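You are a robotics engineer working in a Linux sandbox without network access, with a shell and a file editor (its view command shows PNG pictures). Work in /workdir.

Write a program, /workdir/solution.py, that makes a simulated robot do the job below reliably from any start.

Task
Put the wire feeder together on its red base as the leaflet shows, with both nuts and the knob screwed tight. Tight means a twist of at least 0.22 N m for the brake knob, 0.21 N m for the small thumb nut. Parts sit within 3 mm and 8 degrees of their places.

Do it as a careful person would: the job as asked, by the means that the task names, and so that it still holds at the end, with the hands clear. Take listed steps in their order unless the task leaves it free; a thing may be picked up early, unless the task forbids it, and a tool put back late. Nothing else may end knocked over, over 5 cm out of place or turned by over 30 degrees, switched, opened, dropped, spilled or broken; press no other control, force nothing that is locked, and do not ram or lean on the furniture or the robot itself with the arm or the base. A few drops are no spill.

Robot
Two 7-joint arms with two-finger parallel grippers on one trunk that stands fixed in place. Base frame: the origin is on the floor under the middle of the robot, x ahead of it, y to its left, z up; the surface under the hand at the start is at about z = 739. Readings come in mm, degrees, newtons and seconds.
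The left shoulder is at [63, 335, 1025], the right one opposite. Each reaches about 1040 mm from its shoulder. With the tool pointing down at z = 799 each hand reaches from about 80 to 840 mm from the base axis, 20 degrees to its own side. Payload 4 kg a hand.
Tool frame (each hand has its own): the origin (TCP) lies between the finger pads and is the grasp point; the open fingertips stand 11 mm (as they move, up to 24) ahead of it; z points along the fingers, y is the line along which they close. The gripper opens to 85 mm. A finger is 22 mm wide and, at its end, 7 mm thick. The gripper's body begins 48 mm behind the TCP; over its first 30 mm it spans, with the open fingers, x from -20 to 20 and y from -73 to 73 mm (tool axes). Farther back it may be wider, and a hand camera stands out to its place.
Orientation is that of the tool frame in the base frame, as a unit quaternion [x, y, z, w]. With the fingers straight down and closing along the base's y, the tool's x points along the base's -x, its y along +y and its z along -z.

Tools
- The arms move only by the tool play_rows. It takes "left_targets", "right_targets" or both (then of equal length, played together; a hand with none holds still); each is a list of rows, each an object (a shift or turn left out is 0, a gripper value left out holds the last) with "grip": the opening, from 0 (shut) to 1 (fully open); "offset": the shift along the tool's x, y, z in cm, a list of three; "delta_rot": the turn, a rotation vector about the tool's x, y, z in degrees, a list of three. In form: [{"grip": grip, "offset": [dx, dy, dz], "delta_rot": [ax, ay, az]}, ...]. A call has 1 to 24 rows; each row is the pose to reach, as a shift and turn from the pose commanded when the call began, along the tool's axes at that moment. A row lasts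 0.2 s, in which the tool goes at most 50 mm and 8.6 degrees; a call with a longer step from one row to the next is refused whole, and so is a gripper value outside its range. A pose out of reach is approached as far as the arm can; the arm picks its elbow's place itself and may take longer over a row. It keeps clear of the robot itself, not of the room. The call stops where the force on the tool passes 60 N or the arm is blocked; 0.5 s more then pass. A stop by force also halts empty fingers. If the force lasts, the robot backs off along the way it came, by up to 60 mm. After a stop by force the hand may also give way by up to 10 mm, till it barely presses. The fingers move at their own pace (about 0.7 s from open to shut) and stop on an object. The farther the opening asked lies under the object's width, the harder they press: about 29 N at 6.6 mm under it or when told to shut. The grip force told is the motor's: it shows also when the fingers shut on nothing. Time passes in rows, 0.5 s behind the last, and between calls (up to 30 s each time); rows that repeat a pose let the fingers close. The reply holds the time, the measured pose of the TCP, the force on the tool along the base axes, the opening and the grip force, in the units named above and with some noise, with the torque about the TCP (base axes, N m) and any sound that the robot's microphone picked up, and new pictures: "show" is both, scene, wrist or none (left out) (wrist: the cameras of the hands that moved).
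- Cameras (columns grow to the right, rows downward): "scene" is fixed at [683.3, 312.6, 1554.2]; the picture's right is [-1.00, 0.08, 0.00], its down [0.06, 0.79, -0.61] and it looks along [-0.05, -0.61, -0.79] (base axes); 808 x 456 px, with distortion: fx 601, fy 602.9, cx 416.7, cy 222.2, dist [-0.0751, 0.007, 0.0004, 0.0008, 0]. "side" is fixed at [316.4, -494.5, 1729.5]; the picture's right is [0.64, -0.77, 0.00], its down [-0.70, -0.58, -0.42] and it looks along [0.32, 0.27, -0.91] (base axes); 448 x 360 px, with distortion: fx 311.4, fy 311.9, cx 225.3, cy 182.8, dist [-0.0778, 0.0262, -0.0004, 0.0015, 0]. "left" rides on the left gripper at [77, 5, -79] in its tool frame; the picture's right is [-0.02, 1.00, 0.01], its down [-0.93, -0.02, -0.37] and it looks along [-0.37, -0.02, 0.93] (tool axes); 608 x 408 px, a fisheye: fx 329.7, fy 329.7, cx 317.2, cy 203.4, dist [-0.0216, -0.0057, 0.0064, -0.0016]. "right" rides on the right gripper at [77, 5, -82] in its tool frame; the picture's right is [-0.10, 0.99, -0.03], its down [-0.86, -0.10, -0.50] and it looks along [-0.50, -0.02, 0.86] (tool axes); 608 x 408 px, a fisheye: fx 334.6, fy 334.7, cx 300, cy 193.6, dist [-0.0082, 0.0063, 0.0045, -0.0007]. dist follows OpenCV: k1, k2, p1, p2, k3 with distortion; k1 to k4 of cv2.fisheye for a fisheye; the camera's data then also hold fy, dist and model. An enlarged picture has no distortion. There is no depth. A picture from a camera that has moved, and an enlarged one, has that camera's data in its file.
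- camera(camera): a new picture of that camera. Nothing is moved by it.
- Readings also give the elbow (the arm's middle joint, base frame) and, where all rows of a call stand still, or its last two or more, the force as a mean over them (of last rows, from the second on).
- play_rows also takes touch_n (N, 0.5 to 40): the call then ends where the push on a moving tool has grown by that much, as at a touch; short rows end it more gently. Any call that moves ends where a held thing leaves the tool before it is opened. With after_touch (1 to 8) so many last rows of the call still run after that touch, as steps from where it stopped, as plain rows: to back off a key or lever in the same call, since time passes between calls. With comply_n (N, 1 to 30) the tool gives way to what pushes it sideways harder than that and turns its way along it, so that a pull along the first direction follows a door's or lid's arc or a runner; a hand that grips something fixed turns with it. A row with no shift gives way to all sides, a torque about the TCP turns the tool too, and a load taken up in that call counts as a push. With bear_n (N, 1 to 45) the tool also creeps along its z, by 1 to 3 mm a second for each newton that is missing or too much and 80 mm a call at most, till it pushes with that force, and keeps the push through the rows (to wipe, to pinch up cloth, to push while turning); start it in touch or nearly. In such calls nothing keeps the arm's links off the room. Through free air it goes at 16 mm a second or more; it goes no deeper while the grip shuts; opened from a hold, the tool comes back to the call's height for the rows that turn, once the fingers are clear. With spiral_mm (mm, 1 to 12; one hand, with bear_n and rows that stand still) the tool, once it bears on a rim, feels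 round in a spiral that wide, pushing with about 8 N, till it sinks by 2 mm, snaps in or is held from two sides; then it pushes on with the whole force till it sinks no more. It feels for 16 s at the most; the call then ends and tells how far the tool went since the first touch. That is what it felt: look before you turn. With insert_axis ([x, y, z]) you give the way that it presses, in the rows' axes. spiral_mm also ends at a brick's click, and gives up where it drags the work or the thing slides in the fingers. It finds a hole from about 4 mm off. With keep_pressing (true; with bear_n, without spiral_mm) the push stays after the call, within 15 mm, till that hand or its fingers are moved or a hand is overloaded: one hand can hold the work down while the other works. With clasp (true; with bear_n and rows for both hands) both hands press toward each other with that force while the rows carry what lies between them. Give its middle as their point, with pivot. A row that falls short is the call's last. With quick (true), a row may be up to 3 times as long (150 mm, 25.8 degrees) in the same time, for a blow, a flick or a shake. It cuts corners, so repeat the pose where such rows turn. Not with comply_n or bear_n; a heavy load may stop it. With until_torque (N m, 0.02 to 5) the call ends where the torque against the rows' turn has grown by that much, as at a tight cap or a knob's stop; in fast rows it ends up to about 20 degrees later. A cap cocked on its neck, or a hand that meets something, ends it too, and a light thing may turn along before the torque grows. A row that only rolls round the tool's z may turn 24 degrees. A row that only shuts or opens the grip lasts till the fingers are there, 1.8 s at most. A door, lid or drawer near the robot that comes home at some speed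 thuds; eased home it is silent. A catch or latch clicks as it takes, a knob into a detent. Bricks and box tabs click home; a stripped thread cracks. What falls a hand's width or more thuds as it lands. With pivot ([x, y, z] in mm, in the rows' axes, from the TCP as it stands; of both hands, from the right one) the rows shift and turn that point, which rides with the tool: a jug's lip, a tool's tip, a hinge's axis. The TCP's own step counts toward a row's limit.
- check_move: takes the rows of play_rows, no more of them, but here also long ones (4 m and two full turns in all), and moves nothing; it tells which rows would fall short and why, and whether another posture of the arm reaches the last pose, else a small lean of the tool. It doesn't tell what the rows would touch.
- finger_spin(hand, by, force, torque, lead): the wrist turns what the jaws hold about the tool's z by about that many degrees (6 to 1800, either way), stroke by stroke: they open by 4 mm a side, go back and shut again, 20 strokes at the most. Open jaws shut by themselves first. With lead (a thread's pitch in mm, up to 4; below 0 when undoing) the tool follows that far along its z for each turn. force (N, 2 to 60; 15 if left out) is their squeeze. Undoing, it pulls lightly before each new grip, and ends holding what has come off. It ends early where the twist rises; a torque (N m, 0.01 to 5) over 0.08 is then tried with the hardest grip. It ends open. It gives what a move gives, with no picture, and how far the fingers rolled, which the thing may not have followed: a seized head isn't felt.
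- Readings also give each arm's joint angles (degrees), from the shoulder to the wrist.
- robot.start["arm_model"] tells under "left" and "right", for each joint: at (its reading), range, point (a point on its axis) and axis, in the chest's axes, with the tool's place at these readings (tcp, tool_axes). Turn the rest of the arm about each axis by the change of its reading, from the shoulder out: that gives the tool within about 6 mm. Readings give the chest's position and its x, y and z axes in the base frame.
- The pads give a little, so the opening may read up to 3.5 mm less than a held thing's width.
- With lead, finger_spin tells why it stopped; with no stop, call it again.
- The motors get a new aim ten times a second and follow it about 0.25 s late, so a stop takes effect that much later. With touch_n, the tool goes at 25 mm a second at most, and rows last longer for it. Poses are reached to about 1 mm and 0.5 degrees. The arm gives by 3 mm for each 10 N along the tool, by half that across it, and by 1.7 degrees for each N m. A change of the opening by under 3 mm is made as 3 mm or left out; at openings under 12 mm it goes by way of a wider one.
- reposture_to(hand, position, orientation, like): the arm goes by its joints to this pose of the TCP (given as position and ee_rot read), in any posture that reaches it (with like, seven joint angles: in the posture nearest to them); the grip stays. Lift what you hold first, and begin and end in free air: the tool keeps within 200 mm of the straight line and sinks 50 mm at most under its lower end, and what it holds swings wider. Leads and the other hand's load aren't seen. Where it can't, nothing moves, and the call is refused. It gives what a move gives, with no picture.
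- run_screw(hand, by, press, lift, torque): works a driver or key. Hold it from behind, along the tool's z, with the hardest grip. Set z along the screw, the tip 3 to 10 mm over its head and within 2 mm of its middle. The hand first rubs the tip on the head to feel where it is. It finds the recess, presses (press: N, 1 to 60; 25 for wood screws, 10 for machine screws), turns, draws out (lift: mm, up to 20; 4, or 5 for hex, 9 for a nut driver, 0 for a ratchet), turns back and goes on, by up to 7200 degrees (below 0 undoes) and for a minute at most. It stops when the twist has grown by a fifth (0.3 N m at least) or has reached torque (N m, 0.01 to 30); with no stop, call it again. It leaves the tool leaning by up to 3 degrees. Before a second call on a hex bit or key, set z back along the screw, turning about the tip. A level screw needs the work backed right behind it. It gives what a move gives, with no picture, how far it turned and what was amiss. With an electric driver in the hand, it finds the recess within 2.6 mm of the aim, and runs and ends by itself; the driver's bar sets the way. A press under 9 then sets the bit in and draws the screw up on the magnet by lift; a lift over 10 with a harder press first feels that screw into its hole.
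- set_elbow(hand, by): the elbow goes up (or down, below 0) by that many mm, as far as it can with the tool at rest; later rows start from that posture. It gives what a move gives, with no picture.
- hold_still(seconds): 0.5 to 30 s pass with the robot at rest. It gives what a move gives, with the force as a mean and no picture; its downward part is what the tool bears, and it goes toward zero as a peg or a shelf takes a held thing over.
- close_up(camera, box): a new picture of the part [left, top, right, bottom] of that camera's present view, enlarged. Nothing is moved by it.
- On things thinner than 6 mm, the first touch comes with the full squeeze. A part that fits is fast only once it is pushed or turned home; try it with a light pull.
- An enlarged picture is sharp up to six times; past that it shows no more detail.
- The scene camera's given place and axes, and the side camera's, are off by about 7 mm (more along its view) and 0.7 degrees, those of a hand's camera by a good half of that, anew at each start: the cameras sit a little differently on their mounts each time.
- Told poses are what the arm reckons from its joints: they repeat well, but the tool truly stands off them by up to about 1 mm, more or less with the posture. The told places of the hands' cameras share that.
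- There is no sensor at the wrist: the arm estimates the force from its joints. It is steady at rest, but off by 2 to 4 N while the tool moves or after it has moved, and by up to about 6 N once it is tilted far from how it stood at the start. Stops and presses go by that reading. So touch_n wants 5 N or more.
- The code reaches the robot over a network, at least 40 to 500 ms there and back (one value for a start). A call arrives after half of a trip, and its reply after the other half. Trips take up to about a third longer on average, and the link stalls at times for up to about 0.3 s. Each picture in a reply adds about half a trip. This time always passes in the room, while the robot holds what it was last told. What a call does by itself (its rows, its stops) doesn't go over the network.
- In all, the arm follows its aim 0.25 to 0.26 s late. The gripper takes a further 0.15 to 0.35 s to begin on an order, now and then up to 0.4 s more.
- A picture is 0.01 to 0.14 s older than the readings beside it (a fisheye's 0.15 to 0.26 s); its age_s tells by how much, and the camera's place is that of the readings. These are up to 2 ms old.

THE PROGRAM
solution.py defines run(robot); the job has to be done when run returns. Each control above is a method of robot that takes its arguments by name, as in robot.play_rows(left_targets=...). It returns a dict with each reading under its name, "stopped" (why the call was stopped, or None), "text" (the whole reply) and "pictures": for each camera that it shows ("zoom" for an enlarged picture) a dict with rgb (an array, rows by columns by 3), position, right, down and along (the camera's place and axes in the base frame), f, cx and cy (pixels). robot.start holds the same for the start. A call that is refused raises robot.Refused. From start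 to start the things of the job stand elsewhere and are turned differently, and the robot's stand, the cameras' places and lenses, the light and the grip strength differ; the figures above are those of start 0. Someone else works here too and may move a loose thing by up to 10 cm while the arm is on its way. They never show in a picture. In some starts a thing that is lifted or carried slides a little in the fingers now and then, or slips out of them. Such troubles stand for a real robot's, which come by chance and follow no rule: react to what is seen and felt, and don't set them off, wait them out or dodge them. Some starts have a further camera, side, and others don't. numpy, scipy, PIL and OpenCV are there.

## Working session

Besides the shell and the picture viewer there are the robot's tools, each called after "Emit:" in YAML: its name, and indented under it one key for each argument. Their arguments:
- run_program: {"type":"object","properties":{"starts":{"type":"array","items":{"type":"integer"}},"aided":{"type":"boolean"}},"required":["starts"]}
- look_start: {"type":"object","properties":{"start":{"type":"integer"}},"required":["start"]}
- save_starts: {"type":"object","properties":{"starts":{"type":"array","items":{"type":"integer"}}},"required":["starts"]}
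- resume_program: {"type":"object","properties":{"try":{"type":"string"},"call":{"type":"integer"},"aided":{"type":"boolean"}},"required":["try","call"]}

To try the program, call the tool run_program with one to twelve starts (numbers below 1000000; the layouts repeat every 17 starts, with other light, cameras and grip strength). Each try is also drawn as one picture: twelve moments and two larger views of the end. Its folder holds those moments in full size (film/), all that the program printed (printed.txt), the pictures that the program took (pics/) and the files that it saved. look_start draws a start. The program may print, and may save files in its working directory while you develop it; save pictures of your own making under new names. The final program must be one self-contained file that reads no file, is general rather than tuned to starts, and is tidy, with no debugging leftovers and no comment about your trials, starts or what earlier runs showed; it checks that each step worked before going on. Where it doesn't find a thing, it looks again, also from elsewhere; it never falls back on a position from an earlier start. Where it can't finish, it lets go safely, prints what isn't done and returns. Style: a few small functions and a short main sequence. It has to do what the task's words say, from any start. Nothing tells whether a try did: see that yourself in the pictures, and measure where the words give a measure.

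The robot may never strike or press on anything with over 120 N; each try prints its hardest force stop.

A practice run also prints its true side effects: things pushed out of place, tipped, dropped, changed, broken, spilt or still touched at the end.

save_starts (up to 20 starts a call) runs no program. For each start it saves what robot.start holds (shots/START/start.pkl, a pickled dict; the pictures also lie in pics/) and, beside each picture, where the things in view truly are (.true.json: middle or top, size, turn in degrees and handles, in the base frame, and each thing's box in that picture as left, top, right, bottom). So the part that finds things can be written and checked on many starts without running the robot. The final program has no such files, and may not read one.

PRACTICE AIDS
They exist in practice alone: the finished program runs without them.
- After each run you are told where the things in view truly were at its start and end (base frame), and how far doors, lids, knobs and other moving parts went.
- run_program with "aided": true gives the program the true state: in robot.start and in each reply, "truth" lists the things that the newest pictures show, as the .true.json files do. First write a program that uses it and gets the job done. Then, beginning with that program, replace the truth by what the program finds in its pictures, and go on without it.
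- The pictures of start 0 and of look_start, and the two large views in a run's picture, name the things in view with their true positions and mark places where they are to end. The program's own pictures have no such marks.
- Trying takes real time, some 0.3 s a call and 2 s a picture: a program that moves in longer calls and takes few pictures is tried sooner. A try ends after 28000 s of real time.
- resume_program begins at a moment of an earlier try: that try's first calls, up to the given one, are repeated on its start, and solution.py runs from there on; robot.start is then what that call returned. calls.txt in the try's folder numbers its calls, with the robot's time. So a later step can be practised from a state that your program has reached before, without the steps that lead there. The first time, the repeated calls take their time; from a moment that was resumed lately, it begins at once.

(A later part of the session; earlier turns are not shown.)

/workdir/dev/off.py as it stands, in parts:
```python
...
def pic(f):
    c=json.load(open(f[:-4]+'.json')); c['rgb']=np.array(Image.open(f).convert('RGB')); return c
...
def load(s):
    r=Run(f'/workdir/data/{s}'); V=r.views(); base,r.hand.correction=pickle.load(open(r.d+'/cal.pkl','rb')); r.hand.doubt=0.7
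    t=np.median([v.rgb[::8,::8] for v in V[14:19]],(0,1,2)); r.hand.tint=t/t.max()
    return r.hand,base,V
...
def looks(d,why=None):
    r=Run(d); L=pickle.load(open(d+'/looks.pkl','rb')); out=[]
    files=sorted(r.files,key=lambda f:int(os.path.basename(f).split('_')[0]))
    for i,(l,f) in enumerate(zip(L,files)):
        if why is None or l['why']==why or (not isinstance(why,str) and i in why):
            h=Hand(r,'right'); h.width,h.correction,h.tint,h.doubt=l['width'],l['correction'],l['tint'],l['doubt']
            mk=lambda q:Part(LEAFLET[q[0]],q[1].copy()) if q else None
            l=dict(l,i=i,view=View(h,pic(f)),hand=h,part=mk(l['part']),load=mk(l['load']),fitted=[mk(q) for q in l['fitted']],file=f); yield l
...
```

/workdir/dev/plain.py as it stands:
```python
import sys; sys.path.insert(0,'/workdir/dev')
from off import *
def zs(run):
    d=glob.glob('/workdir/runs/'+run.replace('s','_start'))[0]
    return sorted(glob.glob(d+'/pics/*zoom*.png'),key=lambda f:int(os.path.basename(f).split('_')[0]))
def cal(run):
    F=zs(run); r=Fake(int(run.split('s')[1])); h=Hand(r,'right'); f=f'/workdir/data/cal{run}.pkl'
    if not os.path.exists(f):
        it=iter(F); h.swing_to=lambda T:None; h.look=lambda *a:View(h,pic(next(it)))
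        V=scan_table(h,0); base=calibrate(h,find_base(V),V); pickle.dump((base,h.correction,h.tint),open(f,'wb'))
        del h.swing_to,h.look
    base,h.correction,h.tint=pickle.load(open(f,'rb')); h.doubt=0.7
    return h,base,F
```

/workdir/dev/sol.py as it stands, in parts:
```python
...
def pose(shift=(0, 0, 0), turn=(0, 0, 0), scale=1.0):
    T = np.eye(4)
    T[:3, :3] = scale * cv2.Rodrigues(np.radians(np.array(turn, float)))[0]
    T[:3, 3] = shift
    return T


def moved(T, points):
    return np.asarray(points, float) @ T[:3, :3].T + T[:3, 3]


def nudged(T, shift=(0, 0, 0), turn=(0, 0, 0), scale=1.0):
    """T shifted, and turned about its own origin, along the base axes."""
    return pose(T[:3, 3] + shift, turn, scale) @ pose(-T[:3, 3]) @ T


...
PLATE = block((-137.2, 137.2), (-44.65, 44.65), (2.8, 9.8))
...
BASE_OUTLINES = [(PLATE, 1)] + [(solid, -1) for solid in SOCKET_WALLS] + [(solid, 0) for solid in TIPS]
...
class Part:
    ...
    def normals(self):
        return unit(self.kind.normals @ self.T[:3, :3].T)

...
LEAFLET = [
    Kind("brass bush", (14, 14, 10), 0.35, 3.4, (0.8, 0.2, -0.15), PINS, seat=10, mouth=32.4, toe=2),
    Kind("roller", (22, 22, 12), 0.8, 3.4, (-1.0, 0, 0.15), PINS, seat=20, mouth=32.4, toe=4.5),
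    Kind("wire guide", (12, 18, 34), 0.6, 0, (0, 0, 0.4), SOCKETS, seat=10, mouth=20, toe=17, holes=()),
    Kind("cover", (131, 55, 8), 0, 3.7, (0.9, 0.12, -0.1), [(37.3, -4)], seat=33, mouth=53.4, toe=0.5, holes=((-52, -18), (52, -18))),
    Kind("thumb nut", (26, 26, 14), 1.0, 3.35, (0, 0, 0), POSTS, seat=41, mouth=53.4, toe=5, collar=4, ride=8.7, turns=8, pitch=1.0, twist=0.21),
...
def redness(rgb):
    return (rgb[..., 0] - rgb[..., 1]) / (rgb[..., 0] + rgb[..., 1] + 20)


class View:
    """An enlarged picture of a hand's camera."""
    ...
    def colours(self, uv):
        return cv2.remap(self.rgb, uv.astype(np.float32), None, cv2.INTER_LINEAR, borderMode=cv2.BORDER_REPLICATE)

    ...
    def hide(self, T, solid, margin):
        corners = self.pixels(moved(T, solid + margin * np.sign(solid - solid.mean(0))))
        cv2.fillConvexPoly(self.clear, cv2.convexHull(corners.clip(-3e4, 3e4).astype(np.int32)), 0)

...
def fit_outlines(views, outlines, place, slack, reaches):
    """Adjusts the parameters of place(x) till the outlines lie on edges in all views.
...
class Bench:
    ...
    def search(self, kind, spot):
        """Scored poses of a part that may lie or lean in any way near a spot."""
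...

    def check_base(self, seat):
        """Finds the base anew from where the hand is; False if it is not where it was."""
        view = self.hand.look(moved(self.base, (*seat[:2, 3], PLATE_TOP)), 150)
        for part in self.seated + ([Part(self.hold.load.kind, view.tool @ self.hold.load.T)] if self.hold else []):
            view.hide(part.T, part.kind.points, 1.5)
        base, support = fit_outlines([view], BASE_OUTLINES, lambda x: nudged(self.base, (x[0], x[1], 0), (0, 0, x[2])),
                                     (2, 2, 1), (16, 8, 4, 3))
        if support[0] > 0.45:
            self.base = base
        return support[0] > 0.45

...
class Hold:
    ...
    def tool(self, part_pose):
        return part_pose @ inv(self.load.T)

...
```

```bash
cd /workdir && cat > /tmp/t.py <<'E'
import glob,re,numpy as np
arr=lambda s:np.array([float(x) for x in s.split()])
for d in sorted(glob.glob('runs/0[45]*')):
    try: L=open(d+'/log.txt').read().splitlines()
    except: continue
    B=[];Ld=[];I=[];H=[];kind=''
    for l in L:
        m=re.match(r'c\d+ z-?\d+ ([A-Z ]+) \(',l)
        if m: kind=m.group(1).split()[-1][:4].lower() if 'CORK' not in l else 'cork'
        m=re.search(r'sup \[([^\]]*)\]',l)
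        if not m: continue
        s=arr(m.group(1))
        if 'base d' in l: B.append(s[0])
        elif 'load d' in l: Ld.append((round(s.mean(),2),kind))
        elif 'inspect' in l: I.append((round(s.mean(),2),kind))
        elif 'height' in l: H.append((abs(float(l.split('height')[1].split()[0])),kind))
    if len(B)>20: print(d[5:].replace('_start','s'),'B',np.sort(B)[:3],round(np.median(B),2),'L',*[f'{a}{b}' for a,b in sorted(Ld)[:2]],'I',*[f'{a}{b}' for a,b in sorted(I)[:2]],'H',*[f'{a}{b}' for a,b in sorted(H)[-2:]])
E
python3 /tmp/t.py
```

```text
040s37 B [0.72 0.72 0.73] 0.88 L 0.68guid 0.69roll I 0.55guid 0.68guid H 1.16bush 1.51roll
040s47 B [0.84 0.85 0.86] 0.94 L 0.88spoo 0.9ring I 0.78bush 0.78bush H 1.37nut 2.55cork
040s61 B [0.78 0.81 0.81] 0.92 L 0.66guid 0.85nut I 0.76nut 0.78bush H 1.35bush 1.51bush
041s54 B [0.76 0.81 0.82] 0.96 L 0.77roll 0.8knob I 0.65cove 0.74cove H 1.08guid 1.28cove
041s75 B [0.59 0.61 0.66] 0.92 L 0.84ring 0.91nut I 0.58cove 0.77bush H 1.21ring 1.56guid
042s36 B [0.64 0.67 0.73] 0.88 L 0.62guid 0.67guid I 0.82ring 0.84cove H 1.85bush 2.5cove
042s38 B [0.84 0.85 0.89] 0.94 L 0.87cove 0.88nut I 0.83nut 0.84bush H 0.99bush 1.54cove
042s39 B [0.88 0.88 0.89] 0.95 L 0.9ring 0.91nut I 0.81bush 0.81nut H 1.06bush 1.24ring
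042s40 B [0.9  0.91 0.91] 0.97 L 0.86cove 0.88ring I 0.65cove 0.8bush H 1.12spoo 1.27cork
042s71 B [0.73 0.76 0.77] 0.88 L 0.78roll 0.84ring I 0.73bush 0.77nut H 0.95bush 1.05ring
042s82 B [0.81 0.82 0.83] 0.94 L 0.56guid 0.64guid I 0.63guid 0.73guid H 1.22knob 1.96nut
043s49 B [0.87 0.88 0.89] 0.96 L 0.88ring 0.89cove I 0.81ring 0.82bush H 1.0cove 1.18nut
043s51 B [0.66 0.74 0.78] 0.93 L 0.79ring 0.83nut I 0.64cove 0.78nut H 2.08nut 2.6nut
043s52 B [0.74 0.75 0.76] 0.91 L 0.78cove 0.85ring I 0.73nut 0.82knob H 1.11cork 1.3spoo
043s59 B [0.85 0.86 0.86] 0.92 L 0.87cove 0.88guid I 0.84ring 0.86bush H 0.83bush 1.25guid
043s60 B [0.74 0.75 0.75] 0.92 L 0.58guid 0.61guid I 0.76nut 0.76nut H 1.32nut 1.6cove
044s46 B [0.54 0.62 0.62] 0.86 L 0.74cove 0.88ring I 0.66knob 0.78nut H 1.22nut 2.83guid
044s47 B [0.69 0.8  0.83] 0.91 L 0.71roll 0.9cove I 0.56cove 0.6cove H 1.16roll 8.39cove
044s52 B [0.77 0.78 0.78] 0.92 L 0.71cove 0.84ring I 0.7nut 0.84knob H 1.36roll 1.84knob
046s102 B [0.87 0.88 0.89] 0.94 L 0.89guid 0.9ring I 0.82nut 0.82ring H 0.57cork 0.71nut
046s103 B [0.74 0.78 0.79] 0.92 L 0.84ring 0.86roll I 0.78nut 0.8bush H 1.19nut 1.21bush
046s104 B [0.76 0.77 0.79] 0.96 L 0.71roll 0.78nut I 0.73nut 0.76bush H 1.24nut 1.54ring
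046s105 B [0.73 0.8  0.81] 0.96 L 0.79ring 0.91nut I 0.8bush 0.8nut H 1.15bush 1.24bush
046s106 B [0.68 0.72 0.87] 0.95 L 0.9cove 0.9nut I 0.8knob 0.8nut H 0.78bush 1.19bush
046s107 B [0.76 0.77 0.78] 0.94 L 0.83ring 0.86cove I 0.74bush 0.79nut H 1.87cove 2.62cork
046s108 B [0.84 0.85 0.86] 0.97 L 0.88ring 0.9cove I 0.77cove 0.78knob H 1.41bush 1.48cork
046s109 B [0.54 0.61 0.74] 0.93 L 0.72cove 0.84ring I 0.81ring 0.84bush H 1.52guid 2.13ring
046s110 B [0.75 0.76 0.77] 0.86 L 0.82nut 0.83ring I 0.82bush 0.82nut H 0.97nut 1.04cove
047s111 B [0.73 0.77 0.79] 0.92 L 0.77cove 0.9nut I 0.78nut 0.8nut H 1.23nut 1.58cove
047s112 B [0.79 0.79 0.82] 0.96 L 0.8ring 0.88bush I 0.71cove 0.72nut H 1.3roll 1.64bush
047s113 B [0.84 0.88 0.88] 0.94 L 0.6guid 0.84ring I 0.66knob 0.8nut H 0.8bush 1.27nut
047s114 B [0.8  0.84 0.85] 0.94 L 0.9nut 0.91cove I 0.61knob 0.72nut H 1.13nut 1.85guid
047s115 B [0.76 0.78 0.78] 0.88 L 0.84cove 0.88bush I 0.82nut 0.82nut H 1.23cove 1.64nut
047s116 B [0.88 0.88 0.89] 0.94 L 0.92nut 0.92ring I 0.82nut 0.84nut H 0.96ring 1.56cove
047s117 B [0.86 0.87 0.87] 0.95 L 0.9cove 0.9nut I 0.82nut 0.84bush H 1.19nut 1.5cork
047s118 B [0.78 0.78 0.79] 0.92 L 0.89nut 0.9ring I 0.79cove 0.8bush H 0.63spoo 0.69ring
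048s106 B [0.58 0.76 0.88] 0.95 L 0.83nut 0.84cove I 0.78nut 0.81nut H 0.96bush 1.85ring
048s111 B [0.71 0.78 0.79] 0.91 L 0.82nut 0.84cove I 0.62knob 0.64knob H 0.76bush 0.82nut
048s114 B [0.81 0.82 0.84] 0.94 L 0.9nut 0.92nut I 0.61ring 0.73knob H 1.14nut 1.57guid
051s130 B [0.84 0.86 0.87] 0.94 L 0.62guid 0.9nut I 0.78cove 0.8knob H 0.93bush 0.95roll
051s133 B [0.85 0.86 0.87] 0.94 L 0.9nut 0.9ring I 0.82nut 0.82roll H 1.18nut 1.24ring
057s130 B [0.8  0.87 0.88] 0.96 L 0.61guid 0.9nut I 0.77knob 0.78bush H 1.14ring 1.33roll
057s133 B [0.86 0.86 0.87] 0.94 L 0.9cove 0.91nut I 0.79cove 0.79nut H 1.33nut 2.35ring
058s106 B [0.66 0.71 0.73] 0.95 L 0.89cove 0.9nut I 0.74nut 0.78cove H 3.25nut 6.01nut
058s114 B [0.81 0.83 0.83] 0.94 L 0.61guid 0.86nut I 0.74nut 0.8nut H 4.89nut 7.24nut
```

```bash
cd /workdir && cat > dev/t_base.py <<'E'
import sys; sys.path.insert(0,'/workdir/dev')
from plain import *
steps=[(k,p) for k in LEAFLET for p in k.places]
seat=lambda k,p:pose((*p,k.seat+k.half[2]))
def mk(thr,wide):
    def edges(self, uv, normals, reach, red_inside):
        t = np.arange(-reach - 3, reach + 4)
        rgb = self.colours(uv[:, None] + normals[:, None] * t[:, None])
        slope = norm(rgb[:, 3:-1] - rgb[:, 1:-3], axis=2)
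        before, here, after = slope[:, :-2], slope[:, 1:-1], slope[:, 2:]
        merit = np.sqrt(here)
        if red_inside:
            merit = red_inside * ((redness(rgb[:, :-6]) - redness(rgb[:, 6:])) if wide else (redness(rgb[:, 1:-5]) - redness(rgb[:, 5:-1]))) - thr
        merit = merit * (here >= np.maximum(before, after)) * (here > 6) * np.exp(-0.5 * (t[3:-3] / reach) ** 2)
        exact = t[3:-3] + 0.5 * (before - after) / np.minimum(before - 2 * here + after, -1e-6)
        return np.where(merit.max(1) > 0, exact[np.arange(len(uv)), merit.argmax(1)], np.nan)
    return edges
C=[]
h,base,F=cal('059s143'); h.width=17.5
for z in (94,109):
    v=View(h,pic(F[z]))
    for k,p in steps[:11]: v.hide(base@seat(k,p),k.points,1.5)
    C.append((v,base))
for r in '041s75 044s46 046s109 048s106 042s36 043s51 047s115 046s102'.split():
    d=glob.glob('runs/'+r.replace('s','_start'))[0]
    L=pickle.load(open(d+'/looks.pkl','rb')); idx=[i for i,l in enumerate(L) if l['why']=='check_base']
    for l in looks(d,idx[::3]+idx[-8:]):
        v=l['view']
        for p in l['fitted']: v.hide(l['base']@p.T,p.kind.points,1.5)
        if l['load']: v.hide(v.tool@l['load'].T,l['load'].kind.points,1.5)
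        C.append((v,L[min(l['i']+1,len(L)-1)]['base']))
print(len(C))
fit=lambda v,b:fit_outlines([v],BASE_OUTLINES,lambda x:nudged(b,(x[0],x[1],0),(0,0,x[2])),(2,2,1),(16,8,4,3))
for thr,wide in eval(sys.argv[1]):
    View.edges=mk(thr,wide); rng=np.random.default_rng(0); G=[];B=[];D=[]
    for v,b in C:
        T,s=fit(v,b); G.append(s[0]); D.append(norm(moved(T,PLATE)-moved(b,PLATE),axis=1).max())
        for _ in range(2):
            a=rng.uniform(0,6.28); r=rng.uniform(8,60); T,s=fit(v,nudged(b,(r*np.cos(a),r*np.sin(a),0),(0,0,rng.normal(0,4))))
            if norm(moved(T,PLATE)-moved(b,PLATE),axis=1).max()>3: B.append(s[0])
    print(thr,wide,'s143',np.array(G[:2]),'good',np.sort(G)[:6],np.median(G).round(2),'shift',np.percentile(D,(50,90,100)),'bad',len(B),np.percentile(B,(50,80,90,95,99,100)))
E
python3 dev/t_base.py '[(0.1,0),(0.05,0),(0.03,0)]' & python3 dev/t_base.py '[(0.1,1),(0.06,1),(0.04,1)]'; wait
```

```text
154
0.1 1 s143 [0.41 0.4 ] good [0.4  0.41 0.63 0.66 0.68 0.72] 0.94 shift [0.02 0.14 2.28] bad 266 [0.12 0.6  0.68 0.74 0.87 0.99]
0.06 1 s143 [0.44 0.41] good [0.41 0.44 0.64 0.66 0.74 0.75] 0.95 shift [0.02 0.14 2.28] bad 267 [0.14 0.61 0.7  0.76 0.88 0.99]
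0.04 1 s143 [0.45 0.41] good [0.41 0.45 0.66 0.67 0.71 0.74] 0.95 shift [0.02 0.14 2.28] bad 266 [0.14 0.6  0.7  0.77 0.88 0.99]
154
0.1 0 s143 [0.39 0.37] good [0.37 0.39 0.61 0.65 0.67 0.71] 0.93 shift [0.01 0.05 2.28] bad 267 [0.11 0.6  0.68 0.75 0.87 0.99]
0.05 0 s143 [0.44 0.44] good [0.44 0.44 0.66 0.68 0.68 0.7 ] 0.94 shift [0.02 0.11 2.28] bad 268 [0.13 0.61 0.7  0.75 0.87 0.99]
0.03 0 s143 [0.44 0.41] good [0.41 0.44 0.67 0.67 0.67 0.7 ] 0.95 shift [0.02 0.12 2.28] bad 269 [0.12 0.6  0.71 0.76 0.89 0.99]
```

```bash
cd /workdir && grep -l "base d.*False" runs/*/log.txt; grep -h "base d.*False" runs/*/log.txt | head; grep -l "base is not" runs/*/printed.txt
```

```text
runs/041_start75/log.txt
c526 z119 base d [0. 0.] 0.0 sup [0.59 0.59 0.73 0.88 0.97] False
runs/026_start29/printed.txt
runs/059_start143/printed.txt
```

```bash
cd /workdir && cat > /tmp/t.py <<'E'
import sys; sys.path.insert(0,'/workdir/dev')
from plain import *
out=[]
for f in sorted(glob.glob('runs/*/looks.pkl')):
    L=[l for l in pickle.load(open(f,'rb')) if l.get('base') is not None]
    if len(L)>20:
        P=np.array([moved(l['base'],PLATE) for l in L]); out.append((round(norm(P-P[0],axis=2).max(),1),f[5:-10]))
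print(len(out),sorted(out)[-12:])
E
python3 /tmp/t.py
```

```text
89 [(np.float64(4.0), '043_start51'), (np.float64(4.0), '043_start59'), (np.float64(4.1), '044_start52'), (np.float64(4.4), '042_start71'), (np.float64(4.5), '020_start25'), (np.float64(4.5), '031_start35'), (np.float64(4.9), '043_start52'), (np.float64(4.9), '047_start114'), (np.float64(6.7), '020_start21'), (np.float64(7.3), '026_start32'), (np.float64(7.9), '035_start46'), (np.float64(13.4), '026_start45')]
```

```bash
cd /workdir && cat src/90_planning.py
```

```text
# ---------------------------------------------------------------- choosing a grip

HOVER = 50.0
TILTS = (0, 10, -10, 20, -20, 28, 35, -35, 42, 48, -42, 55, 60, 64)


@dataclass
class Leeway:
    """What is allowed in a grip."""
    tilts: tuple = TILTS
    offsets: tuple = (0,)   # how far beside the middle of the pads the part lies
    skews: tuple = (0,)     # how far the shutting fingers turn a part with flat sides
    plays: tuple = (14, 8)  # how much wider than the part they come down
    high: bool = False      # whether they may take it near its top
    room: float = 2.5       # the least free space round the hand


STRAIGHT, TILTED = Leeway(TILTS[:1]), Leeway()
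MAKESHIFT = Leeway(skews=tuple(range(-40, 41, 8)), high=True, room=1.2)
CRAMPED = Leeway(TILTS[:5], (0, -4, 4, -7.5, 7.5), skews=(0, -12, 12, -24, 24), plays=(8, 4), high=True, room=0.8)


@dataclass
class Hold:
    """A way to take a part. `load` is the part in the tool's frame once the fingers are shut.

    With no width, the part is only pressed on and drawn along.
    """
    T: np.ndarray
    opening: float
    width: float
    load: Part

    def tool(self, part_pose):
        return part_pose @ inv(self.load.T)

    @property
    def landing_tilt(self):
        """The tool's tilt that sets the part down on a face, as near upright as the wrist allows."""
        axis = self.load.T[:3, 0 if abs(self.load.T[1, 2]) > 0.7 else 2]
        tilts = wrapped(bearing((-axis[2], axis[0])) + np.array([0, 90, -90, 180]))
        return next(tilt for tilt in tilts if min(TILTS) - 1 < tilt < max(TILTS) + 1)

    @property
    def lands_way_up(self):
        return round((tool_pose((0, 0, 0), 0, self.landing_tilt) @ self.load.T)[2, 2])

    def leaves_room(self, part, obstacles):
        """Whether the shutting fingers take nothing else, and keep the part off its neighbours."""
        if obstacles.any_within(self.T, (-12, -self.opening / 2, -48), (12, self.opening / 2, fingertip(self.width))):
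            return False
        before, after = (obstacles.distances(points, 5).min() for points in (part.points, moved(self.T, self.load.points)))
        return after > before - 0.5


def room_at(hand, obstacles, T, opening):
    """The free space for the hand as it comes straight down to T; it counts as scant where that was tried in vain."""
    ends, shape = (T, lifted(T, HOVER)), hand_points(round(opening))
    if not hand.can_glide(ends) or obstacles.room(T, shape[::7]) < 0:
        return -math.inf
    tries = sum(apart(T, other) < 15 and norm(way_between(T, other)[1]) < 35 for other in hand.tried)
    return min(3 / tries if tries else AMPLE, *(obstacles.room(end, shape) for end in ends))


def grips(hand, part, leeway):
    """All grips on a part with what speaks against each, the plainest first."""
    kind, sides = part.kind, [(bearing(n) + 90, -math.degrees(math.asin(n[2]))) for n in part.normals if abs(n[2]) < 0.65]
    depth = kind.half[2] * norm(part.T[:3, 2]) - kind.toe if part.way_up == 1 else 2
    depths = [depth]
    if leeway.high and part.way_up == 1:
        depths = {min(depth, kind.half[2] - 3, most) for most in (7 - kind.half[2], depth)}
    ends = (0, -45, 45) if kind.half[0] > 60 and leeway.high else (0,)
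    skews = [0] if kind.round and part.way_up else leeway.skews
    options = np.array([(*side, *rest) for side, *rest in
                        itertools.product(sides, leeway.tilts, depths, ends, leeway.offsets, skews, leeway.plays)])
    rides_up = (options[:, 6] != 0) & (22 * abs(np.sin(np.radians(options[:, 2]))) > part.top - part.bottom - 4)
    options = options[~rides_up]
    flaws = abs(wrapped(options - (hand.outward(part.T[:, 3]), 0, 0, depth, 0, 0, 0, 14))) / (60, 8, 15, 8, 30, 4, 8, 2.5)
    return sorted(zip(flaws.sum(1) + flaws[:, 0] * flaws[:, 2], options.tolist()))


def hold_by(part, heading, bank, tilt, depth, end, offset, skew, play):
    points = part.points
    square = tool_pose(moved(part.T, (end, 0, 0)), heading) @ pose(turn=(bank, 0, 0)) @ pose((offset, 0, depth))
    shut, turned = (square @ pose(turn=(0, 0, turn)) for turn in (skew, skew / 2))
    between, width = moved(inv(shut), points), np.ptp(points @ square[:3, 1])
    height = square[2, 3] - points[:, 2].min()
    corner = np.sign(tilt) * np.clip(11 - (height - 1.5) / max(abs(math.sin(math.radians(tilt))), 1e-6), 0, 11)
    lean = pose(turn=(0, tilt, 0)) @ pose((corner, 0, -fingertip(width)))
    opening = 2 * abs(between[abs(between[:, 0]) < 14, 1]).max() + play
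    return Hold(shut @ lean, opening, width, Part(part.kind, inv(shut @ lean) @ turned @ inv(square) @ part.T))


def holds(hand, obstacles, part, leeway, righting=0):
    """The ways to grip a part by which it can be turned so many quarters toward upright, the best first."""
    found = []
    for flaws, grip in grips(hand, part, leeway):
        while found and found[-1][0] >= AMPLE - flaws:
            yield found.pop()[1]
        hold = hold_by(part, *grip)
        if hold.opening > FULLY_OPEN or hold.lands_way_up < part.way_up + righting:
            continue
        room = room_at(hand, obstacles, hold.T, hold.opening)
        if room >= leeway.room and hold.leaves_room(part, obstacles):
            found = sorted(found + [(room - flaws, hold)], key=lambda item: item[0])
    yield from (hold for _, hold in reversed(found))


def over_base(bench, kind):
    """How far over its seat a part clears everything on the base."""
    return (82 - kind.seat) * bench.scale


def seating(bench, hold, seat):
    """Of the turns in which the part fits its seat, the best for the hand; None if it can manage none."""
    hand, kind, obstacles, found = bench.hand, hold.load.kind, bench.obstacles(), []
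    turns = (0,) if kind.holes else (0, 180)
    if kind.round:
        turns = bearing(bench.base[:, 0]) - bearing(hold.tool(bench.base @ seat)[:, 0]) + np.arange(0, 360, 15)
    for turn in turns:
        T = hold.tool(bench.base @ seat @ pose(turn=(0, 0, turn)))
        if hand.posture(T) is not None and hand.posture(lifted(T, over_base(bench, kind))) is not None:
            room, roll = obstacles.room(T, hand_points(round(hold.width + 4))), hand.posture(T)[6]
            found.append((-abs(roll - STROKE / 2) if kind.turns else min(room, 6) - abs(roll) / 120, turn))
    return seat @ pose(turn=(0, 0, max(found)[1])) if found else None


def direct_hold(bench, obstacles, part, seat):
    upright = holds(bench.hand, obstacles, part, STRAIGHT) if part.upright else []
    return next((hold for hold in itertools.islice(upright, 8) if seating(bench, hold, seat) is not None), None)


def free_spots(bench, obstacles, hold):
    """A few roomy places on the table for a held part, well within reach and not far out of its way."""
    spots = block(np.arange(max(bench.front, 400), 750, 10), np.arange(-650, 200, 10), [bench.table + 10])
    spots = spots[abs(norm(spots[:, :2] - bench.hand.shoulder[:2], axis=1) - 560) < 120]
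    spots = spots[bench.off_plate(spots) & (norm(spots - hold.T[:3, 3], axis=1) > 45)]
    detour = norm(spots - hold.T[:3, 3], axis=1) + norm(spots - bench.base[:3, 3], axis=1)
    room = obstacles.distances(spots, hold.load.kind.half.max() + 55) - 0.05 * detour
    for _ in range(10):
        best = spots[room.argmax()]
        room[norm(spots - best, axis=1) < 60] = -math.inf
        yield best[:2]


def set_downs(bench, obstacles, hold):
    """Poses in which a held part can be set down."""
    shape = np.concatenate([hold.load.points, finger_blocks(hold.width)[0] + (0, 0, 1)])
    for turn, spot in itertools.product((0, -20, 20, -45, 45, -80, 80, -120, 120), free_spots(bench, obstacles, hold)):
        T = tool_pose((0, 0, 0), bench.hand.outward(spot) + turn, hold.landing_tilt)
        T = nudged(T, (*(spot - (T @ hold.load.T)[:2, 3]), bench.table + 0.3 - moved(T, shape)[:, 2].min()))
        placed = Part(hold.load.kind, T @ hold.load.T)
        if room_at(bench.hand, obstacles, T, hold.opening) > 8 and obstacles.distances(placed.points, 30).min() > 20:
            yield placed


def turn_over(bench, obstacles, part):
    """A hold, and a pose to set the part down in, that turn it a quarter toward upright; None if there are none."""
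    for hold in itertools.islice(holds(bench.hand, obstacles, part, TILTED, righting=1), 6 * (part.way_up < 1)):
        for placed in set_downs(bench, obstacles, hold):
            return hold, placed
    return None


def presses(hand, obstacles, part):
    """Tool poses with the shut fingertips on top of a part, the best first."""
    crown, found = part.points[part.points[:, 2] > part.top - 1], []
    middle = crown.mean(0)
    for turn, tilt, side in itertools.product(range(-150, 151, 15), (0, 15, 28, 42), block((0, -1, 1), (0, -1, 1), [0])):
        square = tool_pose(middle, hand.outward(middle) + turn)
        aim = moved(square, 20 * side)
        aside = (0.55 if tilt else 0.85) * (crown[norm(crown - aim, axis=1).argmin()] - middle) * side.any()
        T = nudged(square, aside) @ pose(turn=(0, tilt, 0)) @ pose((11 * np.sign(tilt), 0, -fingertip(0)))
        if (room := room_at(hand, obstacles, T, 0)) > 0:
            found.append((room - tilt / 15 - abs(turn) / 60 - norm(side), T))
    return [T for _, T in best_first(found)]


def slide_ways(bench, obstacles, part):
    """Straight shifts along which a part touches nothing, first those that end in the open and within reach."""
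    things, points, found = obstacles.tree.data, part.points[::3] * (1, 1, 0), []
    level = Obstacles(things[(things[:, 2] > part.T[2, 3] - 2) & (things[:, 2] < part.top + 20)] * (1, 1, 0), obstacles.walls, 0)
    least = level.distances(points, 4).min() - 1
    for way in lathe((1, 0)):
        for length in range(3, 183, 3):
            place, gap = part.T[:3, 3] + length * way, level.distances(points + length * way, 45).min()
            if gap < max(least, 0.3) or bench.off_plate(place) != bench.off_plate(part.T[:3, 3]) or place[0] < bench.front:
                break
            if length % 12 == 0:
                found.append((gap - 0.2 * length - 0.7 * max(0, norm((place - bench.hand.shoulder)[:2]) - 690), length * way))
    return [shift for _, shift in best_first(found)]


def slides(bench, obstacles, part, room):
    """Ways to draw a part along by its top, each with the pose in which it ends."""
    hand, starts, tried = bench.hand, presses(bench.hand, obstacles, part)[:20], []
    for shift in slide_ways(bench, obstacles, part) if starts else ():
        if all(norm(shift - other) > 0.3 * norm(shift) for other in tried):
            tried.append(shift)
            for T in starts:
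                way = [nudged(T, share * shift) for share in np.linspace(1, 0, 16)]
                if hand.can_glide(way) and all(room_at(hand, obstacles, at, 0) > room for at in way):
                    yield Hold(T, 30, 0, Part(part.kind, inv(T) @ part.T)), Part(part.kind, nudged(part.T, shift))
                    break


def slide_out(bench, obstacles, part, leeway, legs=2):
    """The first of at most so many slides after which a part can be gripped; None if there is none."""
    moves = list(slides(bench, obstacles, part, leeway.room))
    longest = sorted(moves, key=lambda move: -apart(move[1].T, part.T))[:8 * (legs > 1)]
    enough = (move for move in moves[:12] if next(holds(bench.hand, obstacles, move[1], TILTED), None))
    leading_on = (move for move in longest if slide_out(bench, obstacles, move[1], leeway, legs - 1))
    return next(itertools.chain(enough, leading_on), None)


def relay(bench, obstacles, part, seat, leeway):
    """A hold, and a pose to set the part down in for a better one; None if there are none."""
    for hold in itertools.islice(holds(bench.hand, obstacles, part, leeway), 6):
        for placed in set_downs(bench, obstacles, hold):
            thereabouts = [Part(part.kind, nudged(placed.T, (x, 0, 0))) for x in (-12, 12)]
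            if all(direct_hold(bench, obstacles, near, seat) or turn_over(bench, obstacles, near) for near in thereabouts):
                return hold, placed
    return None


def next_move(bench, part, seat):
    """How to take the part, and where to set it down for a better grip (None if it can go straight to its seat)."""
    obstacles = bench.obstacles(without=part)
    if hold := direct_hold(bench, obstacles, part, seat):
        return hold, None
    broad = part.upright and part.kind.half[0] > 17
    move = (turn_over(bench, obstacles, part) or relay(bench, obstacles, part, seat, TILTED)
            or broad and slide_out(bench, obstacles, part, TILTED) or relay(bench, obstacles, part, seat, MAKESHIFT)
            or relay(bench, obstacles, part, seat, CRAMPED) or slide_out(bench, obstacles, part, CRAMPED))
    if move is None:
        bench.false_leads.append(part.T)
        raise Setback(f"the hand cannot get at the {part.kind.name}")
    return move
```

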